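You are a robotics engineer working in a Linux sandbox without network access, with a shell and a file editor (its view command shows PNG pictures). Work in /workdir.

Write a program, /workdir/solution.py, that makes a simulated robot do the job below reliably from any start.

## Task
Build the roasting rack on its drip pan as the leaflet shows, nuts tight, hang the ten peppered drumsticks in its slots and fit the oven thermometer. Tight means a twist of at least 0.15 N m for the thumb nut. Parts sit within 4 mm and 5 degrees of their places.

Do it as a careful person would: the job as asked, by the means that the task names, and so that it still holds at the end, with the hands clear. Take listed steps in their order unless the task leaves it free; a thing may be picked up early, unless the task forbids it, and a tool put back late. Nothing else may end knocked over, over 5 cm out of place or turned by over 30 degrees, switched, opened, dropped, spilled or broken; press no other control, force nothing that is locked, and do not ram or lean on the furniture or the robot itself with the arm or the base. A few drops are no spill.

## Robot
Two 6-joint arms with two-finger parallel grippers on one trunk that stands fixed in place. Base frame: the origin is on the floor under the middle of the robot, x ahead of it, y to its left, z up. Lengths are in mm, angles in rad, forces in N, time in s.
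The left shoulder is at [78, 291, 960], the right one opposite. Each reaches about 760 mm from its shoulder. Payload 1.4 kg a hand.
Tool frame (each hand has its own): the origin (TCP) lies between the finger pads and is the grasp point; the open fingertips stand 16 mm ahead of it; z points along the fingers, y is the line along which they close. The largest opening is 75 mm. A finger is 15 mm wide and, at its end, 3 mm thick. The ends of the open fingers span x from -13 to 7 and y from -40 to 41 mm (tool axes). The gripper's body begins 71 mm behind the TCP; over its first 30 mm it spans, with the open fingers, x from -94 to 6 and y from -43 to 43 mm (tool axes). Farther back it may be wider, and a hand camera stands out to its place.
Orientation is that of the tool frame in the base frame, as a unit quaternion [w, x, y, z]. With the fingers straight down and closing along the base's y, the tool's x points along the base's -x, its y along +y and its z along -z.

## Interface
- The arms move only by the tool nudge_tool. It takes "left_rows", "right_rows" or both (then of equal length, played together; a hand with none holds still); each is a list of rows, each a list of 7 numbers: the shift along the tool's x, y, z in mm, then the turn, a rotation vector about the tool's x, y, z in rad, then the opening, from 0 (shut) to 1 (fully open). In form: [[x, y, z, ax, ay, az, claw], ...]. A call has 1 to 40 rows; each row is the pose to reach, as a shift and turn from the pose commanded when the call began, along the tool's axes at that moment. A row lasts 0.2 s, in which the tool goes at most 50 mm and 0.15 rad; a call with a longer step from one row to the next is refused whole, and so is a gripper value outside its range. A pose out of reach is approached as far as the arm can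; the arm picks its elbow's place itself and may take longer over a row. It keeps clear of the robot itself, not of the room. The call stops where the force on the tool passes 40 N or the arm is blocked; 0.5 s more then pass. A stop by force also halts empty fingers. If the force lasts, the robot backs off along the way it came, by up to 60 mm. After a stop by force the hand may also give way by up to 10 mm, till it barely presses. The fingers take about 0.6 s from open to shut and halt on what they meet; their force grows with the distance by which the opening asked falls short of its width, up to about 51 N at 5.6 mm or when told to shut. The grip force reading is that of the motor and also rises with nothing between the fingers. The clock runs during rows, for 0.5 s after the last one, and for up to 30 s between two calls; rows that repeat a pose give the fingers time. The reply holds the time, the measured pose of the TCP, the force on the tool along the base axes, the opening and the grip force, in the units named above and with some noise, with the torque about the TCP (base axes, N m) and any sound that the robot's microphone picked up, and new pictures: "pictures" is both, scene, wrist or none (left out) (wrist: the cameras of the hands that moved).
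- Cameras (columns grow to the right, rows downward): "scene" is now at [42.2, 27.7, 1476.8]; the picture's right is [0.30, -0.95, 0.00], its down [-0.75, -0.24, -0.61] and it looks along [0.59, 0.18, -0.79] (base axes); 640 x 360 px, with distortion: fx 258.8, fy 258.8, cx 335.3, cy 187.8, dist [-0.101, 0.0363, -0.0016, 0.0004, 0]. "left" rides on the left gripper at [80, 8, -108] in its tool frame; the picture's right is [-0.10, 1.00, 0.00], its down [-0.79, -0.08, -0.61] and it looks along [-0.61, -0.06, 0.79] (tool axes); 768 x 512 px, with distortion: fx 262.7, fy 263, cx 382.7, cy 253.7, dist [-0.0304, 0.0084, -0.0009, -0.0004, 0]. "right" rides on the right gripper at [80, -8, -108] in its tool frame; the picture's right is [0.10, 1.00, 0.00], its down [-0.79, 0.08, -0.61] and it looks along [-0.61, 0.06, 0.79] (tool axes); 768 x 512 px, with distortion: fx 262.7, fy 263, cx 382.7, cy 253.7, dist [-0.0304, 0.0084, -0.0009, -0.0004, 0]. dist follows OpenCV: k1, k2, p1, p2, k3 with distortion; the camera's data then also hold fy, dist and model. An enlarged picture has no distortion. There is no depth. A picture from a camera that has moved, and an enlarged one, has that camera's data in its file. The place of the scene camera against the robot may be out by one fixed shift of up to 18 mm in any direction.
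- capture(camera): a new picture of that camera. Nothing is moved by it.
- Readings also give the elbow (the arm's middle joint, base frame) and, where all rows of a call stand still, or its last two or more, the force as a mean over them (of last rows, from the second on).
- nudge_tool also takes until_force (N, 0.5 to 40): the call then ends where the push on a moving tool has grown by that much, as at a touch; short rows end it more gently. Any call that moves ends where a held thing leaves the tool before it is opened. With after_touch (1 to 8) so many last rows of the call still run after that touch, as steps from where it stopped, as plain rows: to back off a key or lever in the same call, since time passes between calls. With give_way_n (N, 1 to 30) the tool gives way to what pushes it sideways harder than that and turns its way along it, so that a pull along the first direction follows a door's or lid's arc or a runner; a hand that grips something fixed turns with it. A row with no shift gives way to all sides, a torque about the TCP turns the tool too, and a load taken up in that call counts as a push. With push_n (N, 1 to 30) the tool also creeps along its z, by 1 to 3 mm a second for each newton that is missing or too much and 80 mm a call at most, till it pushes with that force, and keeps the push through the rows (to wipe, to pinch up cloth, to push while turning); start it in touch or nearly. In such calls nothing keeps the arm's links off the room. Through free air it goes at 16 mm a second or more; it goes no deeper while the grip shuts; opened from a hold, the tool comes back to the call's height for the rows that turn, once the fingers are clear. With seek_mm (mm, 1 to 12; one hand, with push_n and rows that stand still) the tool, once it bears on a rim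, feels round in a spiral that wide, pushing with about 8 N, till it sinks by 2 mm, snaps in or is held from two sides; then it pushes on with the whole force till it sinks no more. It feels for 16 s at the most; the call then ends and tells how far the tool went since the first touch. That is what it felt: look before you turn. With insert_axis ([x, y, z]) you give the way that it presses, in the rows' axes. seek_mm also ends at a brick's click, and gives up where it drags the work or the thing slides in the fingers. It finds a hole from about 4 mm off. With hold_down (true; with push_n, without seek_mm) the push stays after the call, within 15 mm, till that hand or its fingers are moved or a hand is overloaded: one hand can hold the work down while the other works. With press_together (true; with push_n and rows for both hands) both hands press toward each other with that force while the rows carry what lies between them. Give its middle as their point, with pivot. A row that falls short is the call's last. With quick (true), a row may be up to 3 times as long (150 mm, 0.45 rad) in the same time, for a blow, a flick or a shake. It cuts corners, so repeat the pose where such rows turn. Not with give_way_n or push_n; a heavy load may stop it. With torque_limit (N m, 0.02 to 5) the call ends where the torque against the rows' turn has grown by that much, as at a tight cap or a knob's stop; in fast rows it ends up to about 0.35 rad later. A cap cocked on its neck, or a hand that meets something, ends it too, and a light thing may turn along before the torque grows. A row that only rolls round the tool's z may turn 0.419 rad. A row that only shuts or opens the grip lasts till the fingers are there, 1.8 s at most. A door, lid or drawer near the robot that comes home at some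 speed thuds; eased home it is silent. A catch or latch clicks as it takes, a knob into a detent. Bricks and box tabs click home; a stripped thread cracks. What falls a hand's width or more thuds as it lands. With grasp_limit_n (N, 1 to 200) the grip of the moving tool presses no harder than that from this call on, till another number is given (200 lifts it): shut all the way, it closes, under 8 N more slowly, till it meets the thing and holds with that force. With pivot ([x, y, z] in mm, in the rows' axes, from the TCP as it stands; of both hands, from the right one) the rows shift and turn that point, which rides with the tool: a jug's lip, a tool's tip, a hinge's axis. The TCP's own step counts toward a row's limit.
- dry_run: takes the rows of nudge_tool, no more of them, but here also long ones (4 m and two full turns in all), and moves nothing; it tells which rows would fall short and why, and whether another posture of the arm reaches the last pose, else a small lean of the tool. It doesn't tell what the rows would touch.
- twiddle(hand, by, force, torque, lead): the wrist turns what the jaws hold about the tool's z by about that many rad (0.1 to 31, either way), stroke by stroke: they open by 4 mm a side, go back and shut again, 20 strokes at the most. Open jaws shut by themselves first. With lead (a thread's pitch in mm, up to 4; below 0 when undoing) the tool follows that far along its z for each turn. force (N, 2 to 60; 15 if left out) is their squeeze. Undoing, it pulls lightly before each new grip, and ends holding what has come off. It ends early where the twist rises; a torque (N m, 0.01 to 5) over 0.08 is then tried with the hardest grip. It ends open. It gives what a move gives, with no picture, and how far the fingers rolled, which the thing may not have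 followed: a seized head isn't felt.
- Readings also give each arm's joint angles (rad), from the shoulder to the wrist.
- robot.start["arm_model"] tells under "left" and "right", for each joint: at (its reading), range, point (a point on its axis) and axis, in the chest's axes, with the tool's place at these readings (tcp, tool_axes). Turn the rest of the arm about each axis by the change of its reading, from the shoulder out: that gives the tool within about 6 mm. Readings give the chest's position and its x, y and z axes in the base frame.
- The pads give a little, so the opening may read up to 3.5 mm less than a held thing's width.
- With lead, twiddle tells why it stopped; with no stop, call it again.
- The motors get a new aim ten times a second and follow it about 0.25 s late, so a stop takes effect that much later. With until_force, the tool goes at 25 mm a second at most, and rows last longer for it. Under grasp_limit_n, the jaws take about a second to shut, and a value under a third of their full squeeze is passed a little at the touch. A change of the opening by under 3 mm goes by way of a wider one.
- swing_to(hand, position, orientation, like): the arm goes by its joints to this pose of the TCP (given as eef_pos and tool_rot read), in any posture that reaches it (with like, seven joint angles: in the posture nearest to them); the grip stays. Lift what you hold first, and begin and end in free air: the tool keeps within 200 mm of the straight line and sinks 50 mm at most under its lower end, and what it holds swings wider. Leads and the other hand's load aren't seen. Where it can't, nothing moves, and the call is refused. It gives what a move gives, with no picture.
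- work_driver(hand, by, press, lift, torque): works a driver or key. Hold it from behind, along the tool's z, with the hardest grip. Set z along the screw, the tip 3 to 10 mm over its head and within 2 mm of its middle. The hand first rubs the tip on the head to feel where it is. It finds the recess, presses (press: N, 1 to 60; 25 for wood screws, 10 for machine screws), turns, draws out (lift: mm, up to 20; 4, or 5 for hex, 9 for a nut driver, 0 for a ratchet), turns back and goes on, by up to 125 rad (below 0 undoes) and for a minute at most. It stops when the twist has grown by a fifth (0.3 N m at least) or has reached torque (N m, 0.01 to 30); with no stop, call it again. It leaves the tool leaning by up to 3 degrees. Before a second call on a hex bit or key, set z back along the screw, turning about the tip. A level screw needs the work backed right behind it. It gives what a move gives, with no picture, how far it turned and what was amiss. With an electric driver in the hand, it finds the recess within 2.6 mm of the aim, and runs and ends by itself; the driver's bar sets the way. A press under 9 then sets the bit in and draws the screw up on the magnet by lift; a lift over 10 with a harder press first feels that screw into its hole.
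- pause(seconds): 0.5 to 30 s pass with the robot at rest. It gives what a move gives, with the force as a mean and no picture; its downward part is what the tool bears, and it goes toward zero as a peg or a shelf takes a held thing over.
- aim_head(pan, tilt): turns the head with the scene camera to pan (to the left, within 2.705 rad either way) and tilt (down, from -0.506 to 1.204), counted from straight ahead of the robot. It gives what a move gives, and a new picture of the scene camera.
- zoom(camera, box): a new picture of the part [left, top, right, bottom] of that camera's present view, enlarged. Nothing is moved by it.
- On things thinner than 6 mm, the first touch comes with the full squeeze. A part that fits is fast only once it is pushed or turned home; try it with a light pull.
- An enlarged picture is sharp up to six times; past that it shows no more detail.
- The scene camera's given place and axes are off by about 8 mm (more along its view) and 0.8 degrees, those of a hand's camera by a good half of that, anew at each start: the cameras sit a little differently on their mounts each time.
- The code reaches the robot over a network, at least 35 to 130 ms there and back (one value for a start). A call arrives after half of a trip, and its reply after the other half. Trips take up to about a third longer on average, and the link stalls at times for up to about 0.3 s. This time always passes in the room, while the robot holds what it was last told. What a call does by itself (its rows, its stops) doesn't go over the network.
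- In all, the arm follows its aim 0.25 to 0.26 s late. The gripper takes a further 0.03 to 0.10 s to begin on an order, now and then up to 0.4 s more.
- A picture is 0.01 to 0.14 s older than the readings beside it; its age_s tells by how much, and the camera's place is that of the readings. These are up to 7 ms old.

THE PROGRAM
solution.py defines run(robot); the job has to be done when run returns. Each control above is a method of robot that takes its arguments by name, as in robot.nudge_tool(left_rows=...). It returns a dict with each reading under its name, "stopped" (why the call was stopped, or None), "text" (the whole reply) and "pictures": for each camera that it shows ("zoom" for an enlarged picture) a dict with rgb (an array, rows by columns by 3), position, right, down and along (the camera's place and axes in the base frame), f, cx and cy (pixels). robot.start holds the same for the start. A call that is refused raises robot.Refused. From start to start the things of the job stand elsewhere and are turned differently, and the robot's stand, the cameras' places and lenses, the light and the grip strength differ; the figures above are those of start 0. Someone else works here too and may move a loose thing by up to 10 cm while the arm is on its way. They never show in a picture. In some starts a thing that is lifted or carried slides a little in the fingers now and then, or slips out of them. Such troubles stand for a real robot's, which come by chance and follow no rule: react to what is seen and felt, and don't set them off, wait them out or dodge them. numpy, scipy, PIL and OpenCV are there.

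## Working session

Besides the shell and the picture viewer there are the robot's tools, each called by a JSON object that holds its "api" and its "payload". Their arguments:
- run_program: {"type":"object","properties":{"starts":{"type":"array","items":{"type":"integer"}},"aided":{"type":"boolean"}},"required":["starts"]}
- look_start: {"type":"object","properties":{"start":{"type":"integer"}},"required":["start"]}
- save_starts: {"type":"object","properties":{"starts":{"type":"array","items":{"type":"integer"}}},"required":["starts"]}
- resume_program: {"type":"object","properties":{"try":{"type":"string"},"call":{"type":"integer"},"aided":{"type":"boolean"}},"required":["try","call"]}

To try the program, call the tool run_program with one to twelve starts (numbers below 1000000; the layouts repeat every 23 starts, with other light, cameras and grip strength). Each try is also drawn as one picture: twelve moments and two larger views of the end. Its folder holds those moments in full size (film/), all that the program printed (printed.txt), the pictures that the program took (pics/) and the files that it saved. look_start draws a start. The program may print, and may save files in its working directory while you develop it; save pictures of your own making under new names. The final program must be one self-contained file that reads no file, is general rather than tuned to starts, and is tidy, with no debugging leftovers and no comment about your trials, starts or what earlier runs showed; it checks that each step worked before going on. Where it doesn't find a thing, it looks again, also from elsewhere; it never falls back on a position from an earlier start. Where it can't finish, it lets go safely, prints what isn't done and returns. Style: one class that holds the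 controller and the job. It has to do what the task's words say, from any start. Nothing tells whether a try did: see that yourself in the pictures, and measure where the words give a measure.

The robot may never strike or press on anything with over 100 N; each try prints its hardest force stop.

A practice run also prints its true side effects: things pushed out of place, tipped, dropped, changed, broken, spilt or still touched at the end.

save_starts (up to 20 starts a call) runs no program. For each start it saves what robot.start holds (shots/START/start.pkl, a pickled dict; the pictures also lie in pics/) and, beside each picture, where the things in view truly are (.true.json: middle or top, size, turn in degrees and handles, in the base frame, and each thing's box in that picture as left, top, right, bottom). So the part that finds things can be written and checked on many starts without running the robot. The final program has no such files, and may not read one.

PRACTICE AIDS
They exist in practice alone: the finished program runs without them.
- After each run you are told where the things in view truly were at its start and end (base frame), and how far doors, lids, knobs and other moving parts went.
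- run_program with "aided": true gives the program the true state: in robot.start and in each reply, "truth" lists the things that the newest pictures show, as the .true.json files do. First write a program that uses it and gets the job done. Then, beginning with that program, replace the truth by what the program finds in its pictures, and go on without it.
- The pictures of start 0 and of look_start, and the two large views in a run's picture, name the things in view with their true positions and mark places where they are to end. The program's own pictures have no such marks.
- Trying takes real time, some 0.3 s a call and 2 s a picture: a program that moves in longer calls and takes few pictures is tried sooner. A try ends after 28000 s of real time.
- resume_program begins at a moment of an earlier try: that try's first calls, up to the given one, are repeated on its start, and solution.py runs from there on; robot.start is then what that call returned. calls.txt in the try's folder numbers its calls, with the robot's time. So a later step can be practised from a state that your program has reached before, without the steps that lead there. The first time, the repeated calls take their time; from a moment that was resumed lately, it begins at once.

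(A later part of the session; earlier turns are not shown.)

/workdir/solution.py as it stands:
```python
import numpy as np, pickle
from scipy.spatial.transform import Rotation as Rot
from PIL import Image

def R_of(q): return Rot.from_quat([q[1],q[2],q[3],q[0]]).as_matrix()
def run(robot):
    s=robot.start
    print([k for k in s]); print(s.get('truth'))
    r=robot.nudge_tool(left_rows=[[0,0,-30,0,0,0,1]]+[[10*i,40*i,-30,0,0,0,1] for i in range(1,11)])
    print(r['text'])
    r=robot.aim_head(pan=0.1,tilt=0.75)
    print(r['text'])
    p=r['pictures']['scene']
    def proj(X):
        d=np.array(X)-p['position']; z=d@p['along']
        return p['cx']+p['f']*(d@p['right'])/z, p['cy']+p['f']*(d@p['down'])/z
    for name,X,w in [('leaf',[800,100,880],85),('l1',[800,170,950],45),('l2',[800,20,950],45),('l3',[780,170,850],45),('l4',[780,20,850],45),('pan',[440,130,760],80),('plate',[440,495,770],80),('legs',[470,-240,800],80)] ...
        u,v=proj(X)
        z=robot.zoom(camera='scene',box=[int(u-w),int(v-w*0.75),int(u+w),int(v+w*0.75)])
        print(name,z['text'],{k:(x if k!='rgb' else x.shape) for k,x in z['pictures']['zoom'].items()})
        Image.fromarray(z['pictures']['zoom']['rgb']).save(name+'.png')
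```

{"api": "run_program", "payload": {"starts": [0], "aided": true}}

```text
start 0: the program ran to its end; ended at 4 s after 10 calls; force stops 0; side effects: none; picture: runs/003_start0/film.png
truly, at the start (base frame, mm): rack leg middle [405.0, -205.0, 833.0], turned -90.0 degrees; rack leg middle [405.0, -270.0, 833.0], turned -90.0 degrees; rack leg middle [470.0, -205.0, 833.0], turned -90.0 degrees; rack leg middle [470.0, -270.0, 833.0], turned -90.0 degrees; slotted plate middle [440.0, 495.0, 777.0], turned -90.0 degrees; chicken drumstick middle [298.0, 331.0, 766.0], turned 94.0 degrees; chicken drumstick middle [373.0, 331.0, 766.0], turned 87.0 degrees; chicken drumstick middle [438.0, 331.0, 766.0], turned 92.0 degrees; chicken drumstick middle [512.0, 331.0, 766.0], turned 86.0 degrees; chicken drumstick middle [575.0, 331.0, 766.0], turned 93.0 degrees; chicken drumstick middle [300.0, -71.0, 766.0], turned -92.0 degrees; chicken drumstick middle [374.0, -71.0, 766.0], turned -86.0 degrees; chicken drumstick middle [437.0, -71.0, 766.0], turned -93.0 degrees; chicken drumstick middle [512.0, -71.0, 766.0], turned -87.0 degrees; chicken drumstick middle [575.0, -71.0, 766.0], turned -94.0 degrees; oven thermometer middle [635.0, -286.0, 784.0], turned -63.0 degrees
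truly, at the end (base frame, mm): rack leg middle [405.0, -205.0, 833.0], turned -90.0 degrees; rack leg middle [405.0, -270.0, 833.0], turned -90.0 degrees; rack leg middle [470.0, -205.0, 833.0], turned -90.0 degrees; rack leg middle [470.0, -270.0, 833.0], turned -90.0 degrees; slotted plate middle [440.0, 495.0, 777.0], turned -90.0 degrees; chicken drumstick middle [298.0, 331.0, 766.0], turned 94.0 degrees; chicken drumstick middle [373.0, 331.0, 766.0], turned 87.0 degrees; chicken drumstick middle [438.0, 331.0, 766.0], turned 92.0 degrees; chicken drumstick middle [512.0, 331.0, 766.0], turned 86.0 degrees; chicken drumstick middle [575.0, 331.0, 766.0], turned 93.0 degrees; chicken drumstick middle [300.0, -71.0, 766.0], turned -92.0 degrees; chicken drumstick middle [374.0, -71.0, 766.0], turned -86.0 degrees; chicken drumstick middle [437.0, -71.0, 766.0], turned -93.0 degrees; chicken drumstick middle [512.0, -71.0, 766.0], turned -87.0 degrees; chicken drumstick middle [575.0, -71.0, 766.0], turned -94.0 degrees; oven thermometer middle [635.0, -286.0, 784.0], turned -63.0 degrees
], [0.0, 0.0, 1.0]]
head pan, tilt: [0.098, 0.75]
leaf 2.77 times; it has an f, cx and cy of its own {'position': array([  57.2,   10.1, 1492.5]), 'right': array([ 0.0977, -0.9952,  0.    ]), 'down': array([-0.6788, -0.0666, -0.7313]), 'along': array([ 0.7278,  0.0714, -0.682 ]), 'f': 716.8, 'cx': 335.3, 'cy': 228.0, 'age_s': 0.019, 'rgb': (358, 640, 3)}
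l1 5.20 times; it has an f, cx and cy of its own {'position': array([  57.2,   10.1, 1492.5]), 'right': array([ 0.0976, -0.9952,  0.    ]), 'down': array([-0.6788, -0.0666, -0.7313]), 'along': array([ 0.7278,  0.0714, -0.682 ]), 'f': 1346.2, 'cx': 448.4, 'cy': 356.9, 'age_s': 0.045, 'rgb': (358, 640, 3)}
l2 5.29 times; it has an f, cx and cy of its own {'position': array([  57.2,   10.1, 1492.5]), 'right': array([ 0.0976, -0.9952,  0.    ]), 'down': array([-0.6788, -0.0666, -0.7313]), 'along': array([ 0.7278,  0.0714, -0.682 ]), 'f': 1369.5, 'cx': 224.8, 'cy': 346.4, 'age_s': 0.045, 'rgb': (358, 640, 3)}
l3 5.22 times; it has an f, cx and cy of its own {'position': array([  57.2,   10.1, 1492.5]), 'right': array([ 0.0976, -0.9952,  0.    ]), 'down': array([-0.6788, -0.0666, -0.7313]), 'along': array([ 0.7278,  0.0714, -0.682 ]), 'f': 1351.5, 'cx': 448.4, 'cy': 225.3, 'age_s': 0.038, 'rgb': (358, 640, 3)}
l4 5.31 times; it has an f, cx and cy of its own {'position': array([  57.2,   10.1, 1492.5]), 'right': array([ 0.0976, -0.9952,  0.    ]), 'down': array([-0.6788, -0.0666, -0.7313]), 'along': array([ 0.7278,  0.0714, -0.682 ]), 'f': 1373.2, 'cx': 235.8, 'cy': 212.6, 'age_s': 0.018, 'rgb': (358, 640, 3)}
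pan 2.81 times; it has an f, cx and cy of its own {'position': array([  57.2,   10.1, 1492.5]), 'right': array([ 0.0976, -0.9952,  0.    ]), 'down': array([-0.6788, -0.0666, -0.7313]), 'along': array([ 0.7278,  0.0714, -0.682 ]), 'f': 728.5, 'cx': 401.5, 'cy': -76.9, 'age_s': 0.037, 'rgb': (358, 640, 3)}
plate 2.74 times; it has an f, cx and cy of its own {'position': array([  57.2,   10.1, 1492.5]), 'right': array([ 0.0976, -0.9952,  0.    ]), 'down': array([-0.6788, -0.0666, -0.7313]), 'along': array([ 0.7278,  0.0714, -0.682 ]), 'f': 709.4, 'cx': 736.9, 'cy': -42.2, 'age_s': 0.024, 'rgb': (358, 640, 3)}
legs 2.76 times; it has an f, cx and cy of its own {'position': array([  57.2,   10.1, 1492.5]), 'right': array([ 0.0976, -0.9952,  0.    ]), 'down': array([-0.6788, -0.0666, -0.7313]), 'along': array([ 0.7278,  0.0714, -0.682 ]), 'f': 713.8, 'cx': 31.3, 'cy': -64.1, 'age_s': 0.04, 'rgb': (358, 640, 3)}
```

```bash
cd /workdir; ls -R runs/003_start0; head -c 5000 runs/003_start0/printed.txt; cat runs/003_start0/calls.txt; cd runs/003_start0; python3 -c "
from PIL import Image
M=Image.new('RGB',(1920,1080))
for i,n in enumerate(['l1','l2','l3','l4']):
    M.paste(Image.open(n+'.png').resize((960,537),Image.LANCZOS),((i%2)*960,(i//2)*540))
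M.save('/tmp/a.png')
M=Image.new('RGB',(1920,1080))
for i,n in enumerate(['leaf','pan','plate','legs']):
    M.paste(Image.open(n+'.png').resize((960,537),Image.LANCZOS),((i%2)*960,(i//2)*540))
M.save('/tmp/b.png')
"
```

```text
runs/003_start0:
calls.txt
film
film.png
l1.png
l2.png
l3.png
l4.png
leaf.png
legs.png
pan.png
pics
plate.png
printed.txt
solution.py

runs/003_start0/film:
00_0s.png
01_0s.png
02_0s.png
03_2s.png
04_2s.png
05_2s.png
06_2s.png
07_2s.png
08_2s.png
09_4s.png
10_4s.png
11_4s.png

runs/003_start0/pics:
000_left.json
000_left.png
000_right.json
000_right.png
000_scene.json
000_scene.png
002_scene.json
002_scene.png
003_zoom.json
003_zoom.png
004_zoom.json
004_zoom.png
005_zoom.json
005_zoom.png
006_zoom.json
006_zoom.png
007_zoom.json
007_zoom.png
008_zoom.json
008_zoom.png
009_zoom.json
009_zoom.png
010_zoom.json
010_zoom.png
['stopped', 'text', 't', 'left_eef_pos', 'left_tool_rot', 'left_ft_force', 'left_wrist_torque', 'left_gripper_width', 'left_grip_force', 'left_joint angles', 'left_elbow', 'right_eef_pos', 'right_tool_rot', 'right_ft_force', 'right_wrist_torque', 'right_gripper_width', 'right_grip_force', 'right_joint angles', 'right_elbow', 'chest position', 'chest axes', 'head pan, tilt', 'truth', 'pictures', 'arm_model']
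[{'name': 'rack leg', 'centre': [405.0, -205.0, 833.0], 'size': [12.0, 12.0, 166.0], 'yaw': -90.0, 'tilt': 0, 'foot_top_z': [750.0, 916.0]}, {'name': 'rack leg', 'centre': [405.0, -270.0, 833.0], 'size': [12.0, 12.0, 166.0], 'yaw': -90.0, 'tilt': 0, 'foot_top_z': [750.0, 916.0]}, {'name': 'rack leg', 'centre': [470.0, -205.0, 833.0], 'size': [12.0, 12.0, 166.0], 'yaw': -90.0, 'tilt': 0, 'foot_top_z': [750.0, 916.0]}, {'name': 'rack leg', 'centre': [470.0, -270.0, 833.0], 'size': [12.0, 12.0, 166.0], 'yaw': -90.0, 'tilt': 0, 'foot_top_z': [750.0, 916.0]}, {'name': 'slotted plate', 'centre': [440.0, 495.0, 777.0], 'size': [140.0, 316.0, 30.0], 'yaw': -90.0, 'tilt': 0, 'foot_top_z': [762.0, 792.0]}, {'name': 'chicken drumstick', 'centre': [298.0, 331.0, 766.0], 'size': [37.0, 46.0, 130.0], 'yaw': 94.0, 'tilt': 93, 'foot_top_z': [744.0, 789.0]}, {'name': 'chicken drumstick', 'centre': [373.0, 331.0, 766.0], 'size': [37.0, 46.0, 130.0], 'yaw': 87.0, 'tilt': 93, 'foot_top_z': [744.0, 789.0]}, {'name': 'chicken drumstick', 'centre': [438.0, 331.0, 766.0], 'size': [37.0, 46.0, 130.0], 'yaw': 92.0, 'tilt': 93, 'foot_top_z': [744.0, 789.0]}, {'name': 'chicken drumstick', 'centre': [512.0, 331.0, 766.0], 'size': [37.0, 46.0, 130.0], 'yaw': 86.0, 'tilt': 93, 'foot_top_z': [744.0, 789.0]}, {'name': 'chicken drumstick', 'centre': [575.0, 331.0, 766.0], 'size': [37.0, 46.0, 130.0], 'yaw': 93.0, 'tilt': 93, 'foot_top_z': [744.0, 789.0]}, {'name': 'chicken drumstick', 'centre': [300.0, -71.0, 766.0], 'size': [37.0, 46.0, 130.0], 'yaw': -92.0, 'tilt': 93, 'foot_top_z': [744.0, 789.0]}, {'name': 'chicken drumstick', 'centre': [374.0, -71.0, 766.0], 'size': [37.0, 46.0, 130.0], 'yaw': -86.0, 'tilt': 93, 'foot_top_z': [744.0, 789.0]}, {'name': 'chicken drumstick', 'centre': [437.0, -71.0, 766.0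], 'size': [37.0, 46.0, 130.0], 'yaw': -93.0, 'tilt': 93, 'foot_top_z': [744.0, 789.0]}, {'name': 'chicken drumstick', 'centre': [512.0, -71.0, 766.0], 'size': [37.0, 46.0, 130.0], 'yaw': -87.0, 'tilt': 93, 'foot_top_z': [744.0, 789.0]}, {'name': 'chicken drumstick', 'centre': [575.0, -71.0, 766.0], 'size': [37.0, 46.0, 130.0], 'yaw': -94.0, 'tilt': 93, 'foot_top_z': [744.0, 789.0]}, {'name': 'oven thermometer', 'centre': [635.0, -286.0, 784.0], 'size': [44.0, 44.0, 80.0], 'yaw': -63.0, 'tilt': 163, 'foot_top_z': [737.0, 831.0]}]
t: 0.8
left_eef_pos: [287.0, 171.4, 1031.9]
left_tool_rot: [0.002, 0.001, 1.0, -0.003]
left_ft_force: [-1.6, 1.8, -3.0]
left_wrist_torque: [-0.02, -0.04, -0.03]
left_gripper_width: 74.9
left_grip_force: 0.0
left_joint angles: [0.442, 0.119, 0.0, 1.492, 1.525, 1.566, 0.438]
left_elbow: [106.0, 277.8, 1222.1]
left hand out of reach, approached as far as the arm can: row 1 (row 1: joint 4 at its end (1 is at the shoulder); short by 25.0 mm and 0.0 rad)
right_eef_pos: [280.4, -431.5, 966.0]
right_tool_rot: [-0.005, 0.002, 1.0, -0.002]
right_ft_force: [-0.1, 0.5, -0.3]
right_wrist_torque: [-0.01, 0.0, 0.0]
right_gripper_width: 74.9
right_grip_force: 0.0
right_joint angles: [-0.457, 0.096, 0.0, 1.782, 1.271, 1.58, -0.454]
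right_elbow: [101.0, -319.9, 1223.1]
left joints allow a turn about the tool's z of: [2.618, -1.571]
chest position: [0.1, 0.1, 960.0]
chest axes: [[1.0, 0.0, 0.0], [0.0, 1.0, 0.0], [0.0, 0.0, 1.0]]
head pan, tilt: [0.304, 0.909]
t: 2.0
left_eef_pos: [287.0, 171.4, 1031.9]
left_tool_rot: [0.002, 0.001, 1.0, -0.003]
left_ft_force: [-2.9, 0.8, -2.4]
left_wrist_torque: [-0.02, -0.05, -0.03]
left_gripper_width: 74.9
left_grip_force: 0.0
left_joint angles: [0.442, 0.119, 0.0, 1.492, 1.524, 1.566, 0.438]
left_elbow: [106.0, 277.8, 1222.1]
right_eef_pos: [280.4, -431.5, 966.0]
right_tool_rot: [-0.005, 0.002, 1.0, -0.002]
right_ft_force: [-0.3, 0.6, 0.8]
right_wrist_torque: [0.02, 0.0, 0.0]
right_gripper_width: 74.9
right_grip_force: 0.0
right_joint angles: [-0.457, 0.096, 0.0, 1.782, 1.271, 1.58, -0.454]
right_elbow: [101.0, -319.9, 1223.1]
chest position: [0.1, 0.1, 960.0]
chest axes: [[1.0, 0.0, 0.0], [0.0, 1.0, 0.0], [0.0, 0.0, 1.0]]
head pan, tilt: [0.098, 0.75]
leaf 2.77 times; it has an f, cx and cy of its own {'position': array([  57.2,   10.1, 1492.5]), 'right': array([ 0.0977, -0.9952,  0.    ]), 'down': array([-0.6788, -0.0666, -0.7313]), 'along': array([ 0.7278,  0.0714, -0.682 ]), 'f': 716.8, 'cx': 335.3, 'cy': 228.0, 'age_s': 0.019, 'rgb': (358, 640, 3)}
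l1 5.20 times; it has an f, cx and cy of its own {'position': array([  57.2,   10.1, 1492.5]), 'right': array([ 0.0976, -0.9952,  0.    ]), 'down': array([-0.6788, -0.0666, -0.7313]), 'along': array([ 0.7278,  0.0714, -0.682 ]), 'f': 1346.2, 1 0.8 s nudge_tool
2 2.0 s aim_head
3 2.0 s zoom
4 2.3 s zoom
5 2.5 s zoom
6 2.8 s zoom
7 2.9 s zoom
8 3.2 s zoom
9 3.5 s zoom
10 3.8 s zoom
```

View /tmp/a.png

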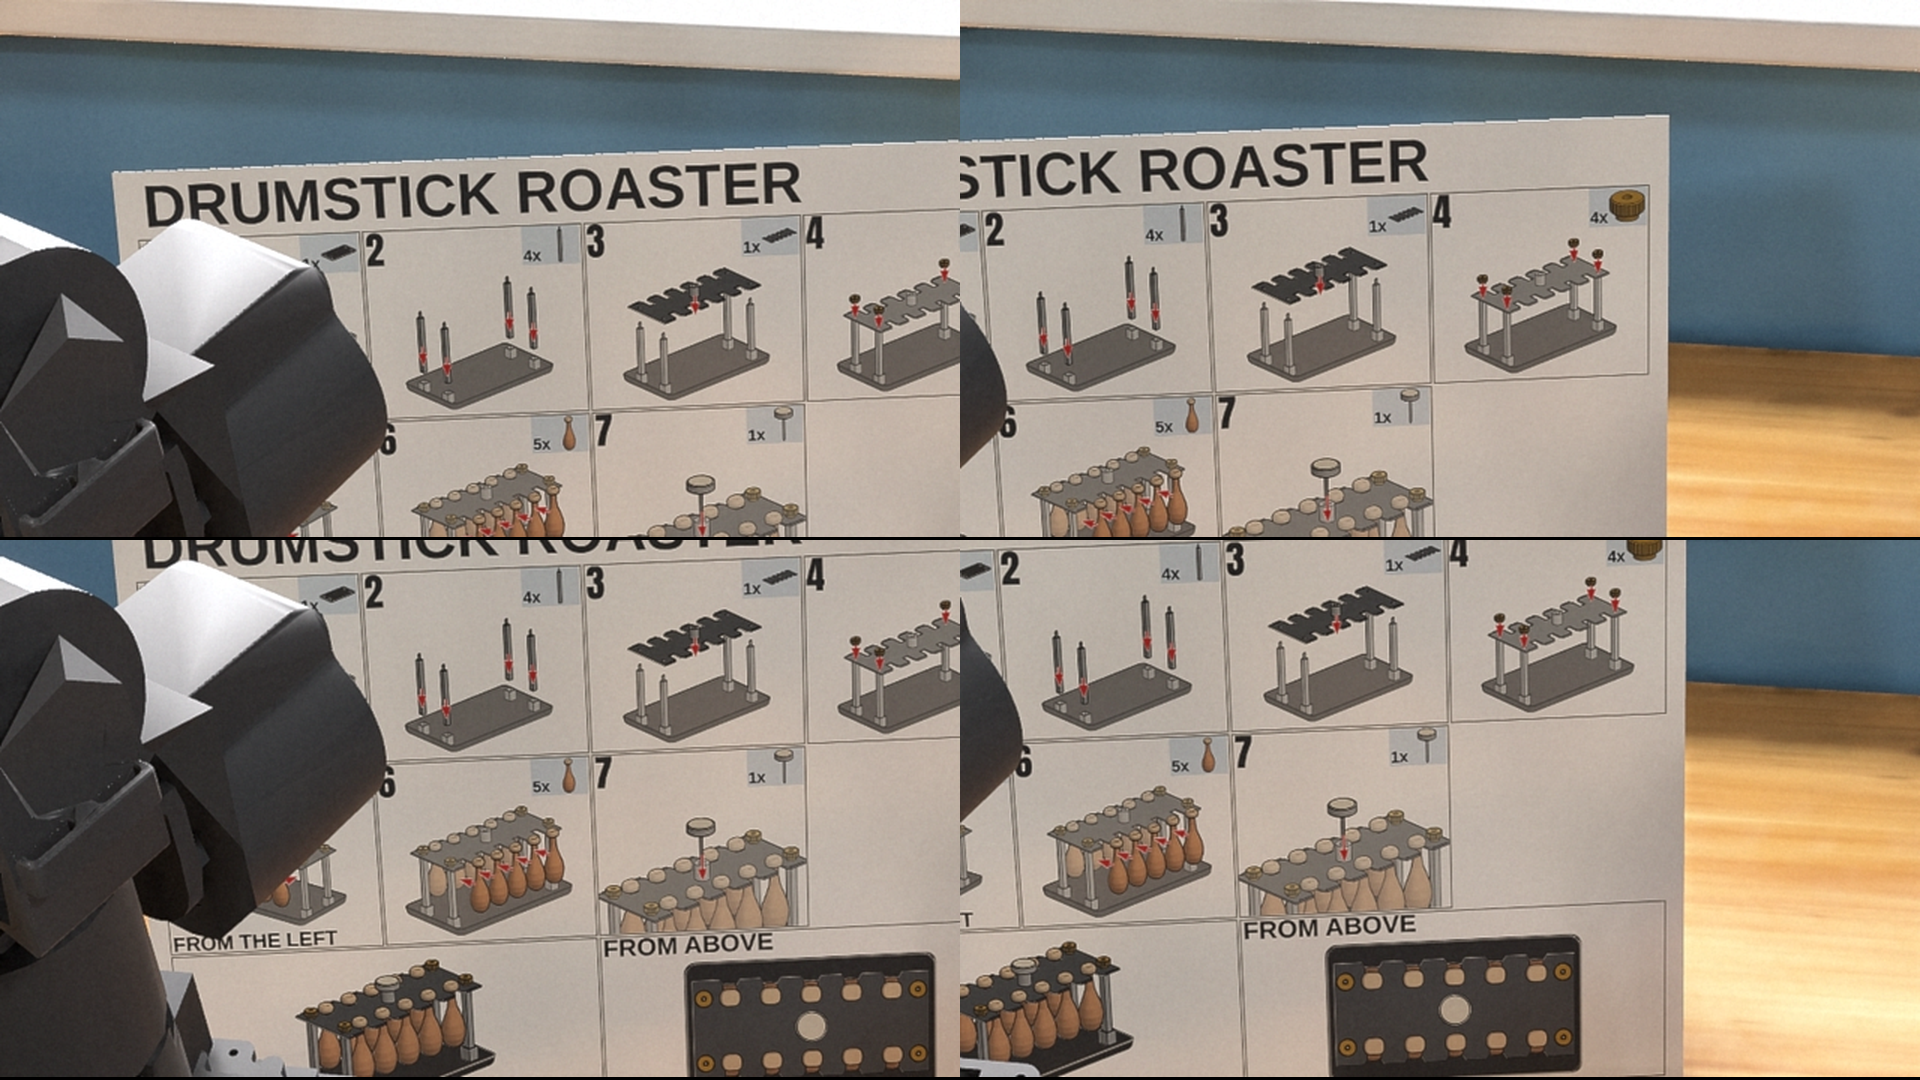

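View /tmp/b.png

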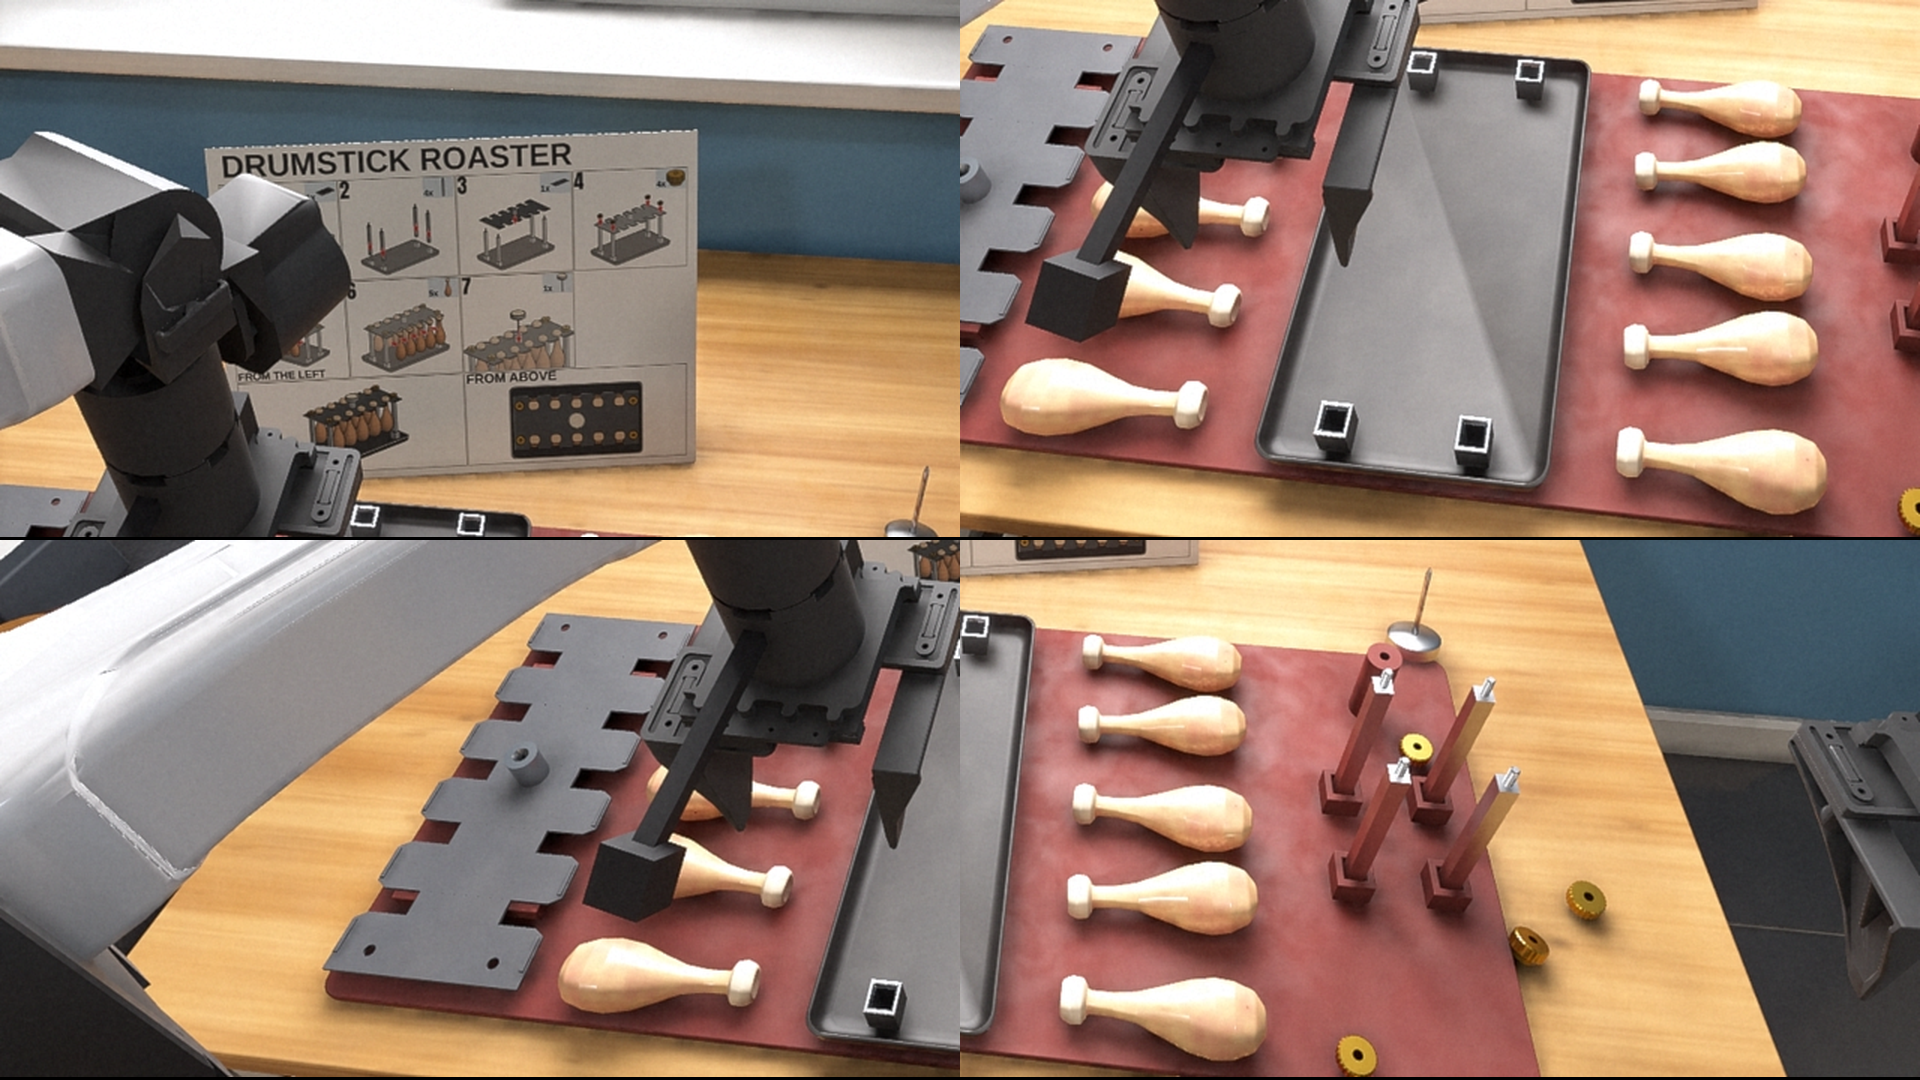

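View /workdir/runs/003_start0/film.png

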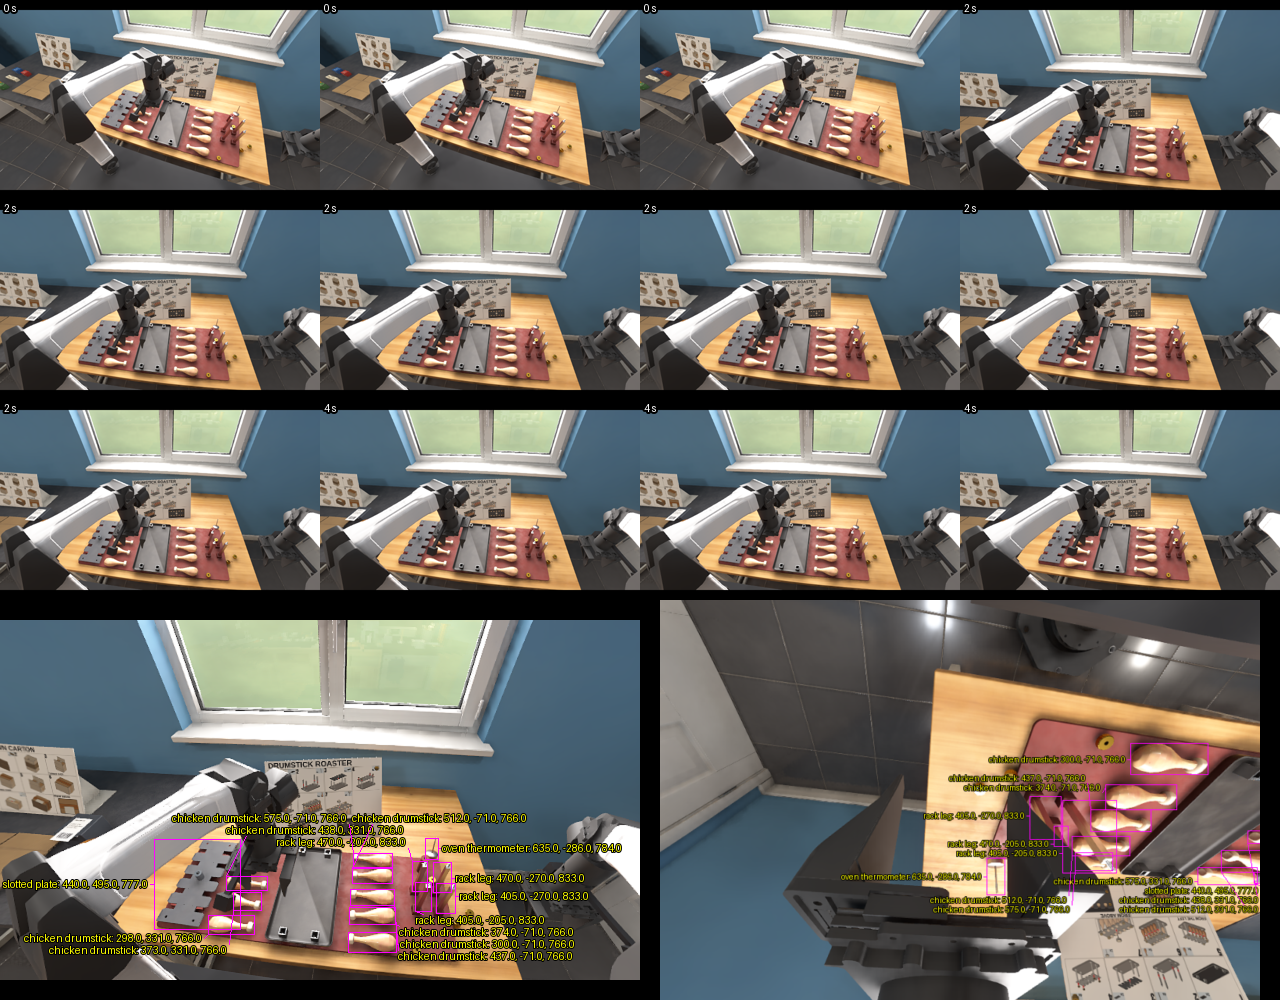

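```bash
mkdir -p /workdir/dev && cd /workdir/dev && cat > kin.py <<'EOF'
import numpy as np, pickle
from scipy.spatial.transform import Rotation as Rot
np.set_printoptions(precision=3,suppress=True,linewidth=160)
def rv(v): return Rot.from_rotvec(v).as_matrix()
def R_of(q): return Rot.from_quat([q[1],q[2],q[3],q[0]]).as_matrix()
J=[0,1,3,4,5,6]
class Arm:
    def __init__(s,m,chest=(0,0,960.)):
        s.at=np.array(m['at'])[J]; s.rng=np.array(m['range'])[J]
        s.p=np.array(m['point'])[J]+chest; s.a=np.array(m['axis'])[J]; s.a/=np.linalg.norm(s.a,axis=1)[:,None]
        s.tcp=np.array(m['tcp'])+chest; s.R0=Rot.from_matrix(np.array(m['tool_axes']).T).as_matrix()
    def fk(s,q,full=False):
        R=np.eye(3); t=np.zeros(3); P=[];A=[]
        for i in range(6):
            P.append(R@s.p[i]+t); A.append(R@s.a[i])
            Ri=rv(s.a[i]*(q[i]-s.at[i])); t=t+R@(s.p[i]-Ri@s.p[i]); R=R@Ri
        if full: return R@s.tcp+t,R@s.R0,np.array(P),np.array(A)
        return R@s.tcp+t,R@s.R0
if __name__=='__main__':
  for st in [0,1,6]:
    d=pickle.load(open(f'../shots/{st}/start.pkl','rb'))
    for h in ['left','right']:
        a=Arm(d['arm_model'][h])
        p,R,P,A=a.fk(a.at,True)
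        print(h,p,d[h+'_eef_pos'],Rot.from_matrix(R.T@R_of(d[h+'_tool_rot'])).as_rotvec())
        p,R,P,A=a.fk([0,0,0,0,np.pi/2,0],True)
        print(p,R.round(4).tolist()); print(np.c_[P,A])
        c=d['pictures'][h]; p,R=a.fk(a.at); print('cam',R.T@(c['position']-p),R.T@c['right'],R.T@c['down'],R.T@c['along'],c['f'],c['fy'],c['cx'],c['cy'],c['dist'])
EOF
python3 kin.py
```

```text
left [ 287.1  171.  1030. ] [287.0, 171.1, 1030.1] [-0.001 -0.     0.001]
[  64.04   300.005 1709.244] [[1.0, -0.0001, -0.0], [0.0001, 1.0, -0.0], [0.0, 0.0, 1.0]]
[[  60.     300.     919.1      0.       0.      -1.   ]
 [  80.039  299.967  960.      -0.       1.       0.   ]
 [  80.001  299.959 1224.037   -0.       1.      -0.   ]
 [  20.064  300.007 1469.008   -0.       1.       0.   ]
 [ -19.483  300.024 1542.971   -1.      -0.       0.   ]
 [  20.032  299.985 1578.311    0.       0.      -1.   ]]
cam [  79.808    8.272 -107.776] [-0.099  0.995 -0.001] [-0.787 -0.078 -0.612] [-0.61  -0.06   0.791] 262.7 263.0 382.7 253.7 [-0.03   0.008 -0.001 -0.     0.   ]
right [ 280.4 -431.7  966. ] [280.5, -431.5, 966.0] [-0.001 -0.     0.001]
[  64.064 -299.972 1709.298] [[1.0, -0.0, -0.0], [0.0, 1.0, 0.0001], [0.0, -0.0001, 1.0]]
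[[  60.    -300.     919.1      0.       0.       1.   ]
 [  80.036 -299.945  960.      -0.       1.       0.   ]
 [  79.993 -300.015 1224.029   -0.       1.      -0.   ]
 [  20.062 -299.985 1469.031   -0.       1.       0.   ]
 [ -19.497 -300.053 1542.957    1.       0.      -0.   ]
 [  20.016 -300.011 1578.335   -0.       0.       1.   ]]
cam [  78.29    -8.825 -108.155] [ 0.096  0.995 -0.001] [-0.787  0.076 -0.612] [-0.609  0.059  0.791] 262.7 263.0 382.7 253.7 [-0.03   0.008 -0.001 -0.     0.   ]
left [321.8  92.1 968.9] [322.0, 92.0, 968.9] [-0.     0.001 -0.   ]
[  64.037  299.931 1709.169] [[1.0, 0.0001, 0.0002], [-0.0001, 1.0, 0.0], [-0.0002, -0.0, 1.0]]
[[  60.     300.     919.1      0.       0.      -1.   ]
 [  79.998  299.967  960.       0.       1.       0.   ]
 [  80.021  299.97  1223.955    0.       1.      -0.   ]
 [  20.029  299.933 1468.948    0.       1.      -0.   ]
 [ -19.493  300.011 1542.916   -1.      -0.       0.   ]
 [  20.06   299.959 1578.256   -0.       0.      -1.   ]]
cam [  79.463    8.155 -107.724] [-0.098  0.995  0.001] [-0.787 -0.077 -0.612] [-0.609 -0.061  0.791] 262.7 263.0 382.7 253.7 [-0.03   0.008 -0.001 -0.     0.   ]
right [ 257.  -469.2  966.4] [256.9, -469.0, 966.5] [ 0.001 -0.001  0.002]
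[  63.958 -300.035 1709.283] [[1.0, 0.0002, -0.0001], [-0.0002, 1.0, -0.0], [0.0001, 0.0, 1.0]]
[[  60.    -300.     919.1      0.       0.       1.   ]
 [  80.03  -300.01   960.       0.       1.       0.   ]
 [  79.944 -299.96  1223.965    0.       1.       0.   ]
 [  19.914 -299.982 1469.045    0.       1.      -0.   ]
 [ -19.569 -299.978 1542.986    1.      -0.       0.   ]
 [  19.972 -299.959 1578.345   -0.      -0.       1.   ]]
cam [  78.934   -9.016 -108.01 ] [0.097 0.995 0.001] [-0.787  0.077 -0.612] [-0.609  0.059  0.791] 262.7 263.0 382.7 253.7 [-0.03   0.008 -0.001 -0.     0.   ]
left [313.7 113.3 968.9] [313.7, 113.3, 968.8] [ 0.001 -0.    -0.001]
[  64.07   299.99  1709.267] [[1.0, 0.0, 0.0002], [-0.0, 1.0, 0.0], [-0.0002, -0.0, 1.0]]
[[  60.     300.     919.1      0.       0.      -1.   ]
 [  79.981  300.003  960.      -0.       1.       0.   ]
 [  80.041  299.974 1224.02    -0.       1.       0.   ]
 [  20.045  299.912 1468.983   -0.       1.      -0.   ]
 [ -19.414  299.978 1543.019   -1.      -0.       0.   ]
 [  19.993  300.    1578.301   -0.      -0.      -1.   ]]
cam [  80.1      7.886 -107.754] [-0.097  0.995 -0.001] [-0.786 -0.077 -0.613] [-0.61  -0.058  0.79 ] 262.7 263.0 382.7 253.7 [-0.03   0.008 -0.001 -0.     0.   ]
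right [ 302.7 -141.5  967.8] [302.8, -141.5, 967.8] [-0.001 -0.    -0.001]
[  64.093 -300.046 1709.297] [[1.0, -0.0001, -0.0], [0.0001, 1.0, -0.0001], [0.0, 0.0001, 1.0]]
[[  60.    -300.     919.1      0.       0.       1.   ]
 [  79.96  -299.966  960.      -0.       1.       0.   ]
 [  80.033 -300.014 1224.043   -0.       1.       0.   ]
 [  20.056 -299.946 1469.018   -0.       1.      -0.   ]
 [ -19.464 -300.035 1542.999    1.       0.      -0.   ]
 [  20.062 -300.005 1578.328   -0.      -0.       1.   ]]
cam [  79.019   -6.884 -107.76 ] [ 0.098  0.995 -0.001] [-0.786  0.077 -0.613] [-0.61   0.061  0.79 ] 262.7 263.0 382.7 253.7 [-0.03   0.008 -0.001 -0.     0.   ]
```

```bash
cd /workdir/dev && cat > lib.py <<'EOF'
import numpy as np, pickle, time, cv2
from scipy.spatial.transform import Rotation as Rot
np.set_printoptions(precision=2,suppress=True,linewidth=170)
def rv(v): return cv2.Rodrigues(np.asarray(v,float))[0]
def logR(R): return Rot.from_matrix(R).as_rotvec()
def R_of(q): return Rot.from_quat([q[1],q[2],q[3],q[0]]).as_matrix()
def q_of(R):
    x,y,z,w=Rot.from_matrix(R).as_quat(); return [float(w),float(x),float(y),float(z)]
def Rx(a): c,s=np.cos(a),np.sin(a); return np.array([[1,0,0],[0,c,-s],[0,s,c]])
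def Ry(a): c,s=np.cos(a),np.sin(a); return np.array([[c,0,s],[0,1,0],[-s,0,c]])
def Rz(a): c,s=np.cos(a),np.sin(a); return np.array([[c,-s,0],[s,c,0],[0,0,1]])
D=np.pi/180
SG={'left':-1,'right':1}
BASE={'left':np.array([60,300,960.]),'right':np.array([60,-300,960.])}
LO=np.array([-2.583,-1.535,0.035,-1.535,-1.535,-2.059]); HI=np.array([2.583,2.059,3.054,1.535,1.535,2.059])
TOOL=np.array([44,0,166.3])
def canon(h,q):
    s=SG[h]; return np.array([s*q[0],q[1],q[3],q[4],s*(q[5]-np.pi/2),s*q[6]])
def native(h,c):
    s=SG[h]; return [float(v) for v in (s*c[0],c[1],0,c[2],c[3],s*c[4]+np.pi/2,s*c[5])]
def fk(h,c,full=False):
    R1=Rz(c[0]); p1=BASE[h]; p2=p1+R1@[20,0,0]
    R2=R1@Ry(c[1]); p3=p2+R2@[0,0,264]
    R3=R2@Ry(c[2]); p4=p3+R3@[-60,0,245]
    R4=R3@Ry(c[3]); p5=p4+R4@[0,0,74]
    R5=R4@Rx(c[4]); R6=R5@Rz(c[5]); p=p5+R6@TOOL
    if full: return p,R6,np.array([p1,p2,p3,p4,p5,p5]),np.array([[0,0,1],R1[:,1],R1[:,1],R1[:,1],R4[:,0],R5[:,2]])
    return p,R6
L2=np.hypot(60,245); A2=np.arctan2(60,245)
def ik(h,p,R):
    W=np.asarray(p,float)-R@TOOL-BASE[h]
    t=np.arctan2(W[1],W[0]); M=Rz(-t)@R
    psi=-np.arcsin(np.clip(M[1,2],-1,1)); phi=np.arctan2(M[0,2],M[2,2])%(2*np.pi)
    rho=np.arctan2(M[1,0],M[1,1])
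    if phi>1.75*np.pi: phi-=2*np.pi
    r=np.hypot(W[0],W[1])-20-74*np.sin(phi); z=W[2]-74*np.cos(phi)
    ce=(r*r+z*z-264**2-L2**2)/(2*264*L2)
    if abs(ce)>1: return None
    e=np.arccos(ce)
    c2=np.arctan2(r,z)-np.arctan2(L2*np.sin(e),264+L2*ce); c3=e+A2
    return np.array([t,c2,c3,phi-c2-c3,psi,rho])
def margin(c):
    if c is None: return -9
    return float(min((c-LO).min(),(HI-c).min(),c[2]-A2-0.15))
def orient(yaw=0,tilt=0,az=None):
    """fingers down, camera towards base -x turned by yaw; then tips leaned by tilt towards azimuth az"""
    R=Rz(yaw)@np.diag([-1.,1,-1])
    if az is None: az=yaw
    return rv(np.array([np.sin(az),-np.cos(az),0])*tilt)@R
EOF
cat > t1.py <<'EOF'
from lib import *
d=pickle.load(open('../shots/0/start.pkl','rb'))
for h in SG:
    c=canon(h,d[h+'_joint angles']); p,R=fk(h,c); print(p,d[h+'_eef_pos'],logR(R.T@R_of(d[h+'_tool_rot']))/D, ik(h,p,R)-c)
# minimal outward tilt needed
for z in [755,770,830,890,915,950,1000]:
    row=[]
    for r in range(200,780,40):
        best=None
        for t in range(-30,91,1):
            if margin(ik('right',[60+r,-300,z],orient(0,t*D)))>0.03:
                if best is None or abs(t)<abs(best): best=t
        row.append(best)
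    print(z,row)
print(list(range(200,780,40)))
for rho in [90,115]:
  print('roll',rho)
  for z in [755,770,830,890,915,950,1000]:
    row=[]
    for r in range(200,780,40):
        best=None
        for t in range(-30,91,1):
            if margin(ik('right',[60+r,-300,z],orient(0,t*D)@Rz(rho*D)))>0.0:
                if best is None or abs(t)<abs(best): best=t
        row.append(best)
    print(z,row)
EOF
python3 t1.py
```

```text
[ 286.92  171.09 1029.62] [287.0, 171.1, 1030.1] [-0.02 -0.11 -0.  ] [-0. -0.  0. -0.  0. -0.]
[ 280.23 -431.5   966.07] [280.5, -431.5, 966.0] [-0.06 -0.04  0.06] [-0. -0. -0.  0.  0. -0.]
755 [0, 0, 0, 0, 0, 0, 0, 0, 8, 17, 27, 37, 48, 61, None]
770 [0, 0, 0, 0, 0, 0, 0, 0, 8, 18, 27, 37, 48, 61, None]
830 [0, 0, 0, 0, 0, 0, 0, 1, 11, 20, 29, 38, 49, 61, 79]
890 [0, 0, 0, 0, 0, 0, 0, 5, 15, 24, 33, 42, 51, 63, 79]
915 [0, 0, 0, 0, 0, 0, 0, 8, 17, 26, 35, 43, 53, 64, 80]
950 [0, 0, 0, 0, 0, 0, 5, 12, 20, 29, 38, 46, 56, 67, 82]
1000 [0, 0, 0, 0, 2, 7, 12, 18, 26, 35, 43, 51, 60, 71, 86]
[200, 240, 280, 320, 360, 400, 440, 480, 520, 560, 600, 640, 680, 720, 760]
roll 90
755 [0, 0, 0, 0, 0, 0, 0, 0, 0, 7, 17, 27, 38, 53, None]
770 [0, 0, 0, 0, 0, 0, 0, 0, 0, 8, 17, 27, 38, 52, None]
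830 [0, 0, 0, 0, 0, 0, 0, 0, 0, 10, 19, 29, 39, 52, 74]
890 [0, 0, 0, 0, 0, 0, 0, 0, 4, 13, 23, 32, 42, 54, 71]
915 [0, 0, 0, 0, 0, 0, 0, 0, 7, 16, 24, 34, 44, 55, 72]
950 [0, 0, 0, 0, 0, 0, 0, 4, 10, 19, 28, 37, 46, 57, 74]
1000 [0, 0, 0, 0, 0, 1, 5, 10, 16, 24, 33, 41, 51, 62, 78]
roll 115
755 [0, 0, 0, 0, 0, 0, 0, 0, 0, 3, 12, 22, 34, 48, None]
770 [0, 0, 0, 0, 0, 0, 0, 0, 0, 3, 13, 23, 34, 47, None]
830 [0, 0, 0, 0, 0, 0, 0, 0, 0, 5, 15, 24, 35, 47, 68]
890 [0, 0, 0, 0, 0, 0, 0, 0, 1, 9, 18, 27, 37, 49, 66]
915 [0, 0, 0, 0, 0, 0, 0, 0, 3, 11, 20, 29, 39, 50, 67]
950 [0, 0, 0, 0, 0, 0, 0, 1, 7, 14, 23, 32, 42, 53, 69]
1000 [0, 0, 0, 0, 0, 0, 3, 7, 13, 20, 28, 37, 46, 57, 73]
```

```bash
cd /workdir/dev && cat > ctl.py <<'EOF'
from PIL import Image
class Ctl:
    def __init__(s,robot):
        s.r=robot; s.log=[]; s.take(robot.start,'start')
        s.cmd={h:(s.pos(h),s.rot(h)) for h in SG}; s.claw={h:1.0 for h in SG}
    def take(s,r,tag):
        if 'left_eef_pos' in r: s.st=r
        s.log.append((tag,{k:v for k,v in r.items()},dict(getattr(s,'cmd',{})))); return r
    def pos(s,h): return np.array(s.st[h+'_eef_pos'])
    def rot(s,h): return R_of(s.st[h+'_tool_rot'])
    def q(s,h): return canon(h,s.st[h+'_joint angles'])
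    def notes(s,r):
        return [l for l in r['text'].split('\n') if not any(l.startswith(k) for k in ('t:','left_','right_','chest','head','left joints allow','right joints allow'))]
    def rows(s,h,poses,claw=None,**kw):
        p0,R0=s.cmd[h]
        if claw is not None: s.claw[h]=claw
        rows=[[float(v) for v in (*(R0.T@(p-p0)),*logR(R0.T@R),s.claw[h])] for p,R in poses]
        r=s.r.nudge_tool(**{h+'_rows':rows},**kw)
        s.cmd[h]=poses[-1]; s.take(r,'nudge '+h)
        n=s.notes(r)
        if r['stopped'] or n: print('  !',r['stopped'],n)
        return r
    def line(s,h,p,R=None,step=40,astep=0.12,hold=0,**kw):
        p0,R0=s.cmd[h]; p=np.array(p,float); R=R0 if R is None else R
        w=logR(R0.T@R); n=int(max(1,np.ceil(np.linalg.norm(p-p0)/step),np.ceil(np.linalg.norm(w)/astep)))
        P=[(p0+(p-p0)*i/n,R0@rv(w*i/n)) for i in range(1,n+1)]; P+=[P[-1]]*hold
        for i in range(0,len(P),40): r=s.rows(h,P[i:i+40],**kw)
        return r
    def rep(s,h,tag=''):
        p,R=s.cmd[h]; c=ik(h,p,R)
        print(tag,h,'t',s.st['t'],'cmd',p,'err',s.pos(h)-p,'rot',logR(s.rot(h)@R.T)/D,'dq',None if c is None else (s.q(h)-c)*1000,'F',s.st[h+'_ft_force'],'w',s.st[h+'_gripper_width'])
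    def cap(s,c,tag=''):
        r=s.r.capture(camera=c); s.take(r,'cap '+c+' '+tag); return r['pictures'][c]
    def zoom(s,c,box,tag=''):
        r=s.r.zoom(camera=c,box=[int(b) for b in box]); s.take(r,'zoom '+c+' '+tag); return r['pictures']['zoom']
    def save(s): pickle.dump(s.log,open('log.pkl','wb'))
EOF
cat > e1.py <<'EOF'
def run(robot):
    c=Ctl(robot); t0=time.time()
    for p,yaw,tilt in [([330,400,960],0,0),([330,495,900],0,0),([420,495,880],0,0),([500,495,880],0,0),([400,330,860],0,0),([330,170,880],0,0),([330,130,830],0,0),([520,130,850],0,15)]:
        c.line('left',p,orient(yaw*D,tilt*D)); c.rep('left'); c.cap('left')
    print('real',time.time()-t0)
    # small steps
    c.line('left',[400,200,880],orient())
    for ax in range(3):
        for d in [1,1,1,1,1,1,-1,-1,-1,-1,-1,-1,-1,-1,-1,-1]:
            p=c.cmd['left'][0].copy(); p[ax]+=d; c.line('left',p); c.rep('left','step')
    print('real',time.time()-t0)
    r=c.take(robot.pause(seconds=3),'pause'); c.rep('left','pause')
    c.line('left',[250,450,960],orient())
    for p,yaw,tilt in [([280,-300,960],0,0),([290,-300,830],0,0),([300,-170,830],0,0),([330,-170,960],0,0),([560,-170,960],0,30),([560,-300,960],0,30)]:
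        c.line('right',p,orient(yaw*D,tilt*D)); c.rep('right'); c.cap('right')
    print('real',time.time()-t0)
    c.save()
EOF
cat > mk.sh <<'EOF'
#!/bin/bash
cd /workdir/dev; cat "$@" > ../solution.py; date
EOF
chmod +x mk.sh; ./mk.sh lib.py ctl.py e1.py
```

```text
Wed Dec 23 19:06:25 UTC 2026
```

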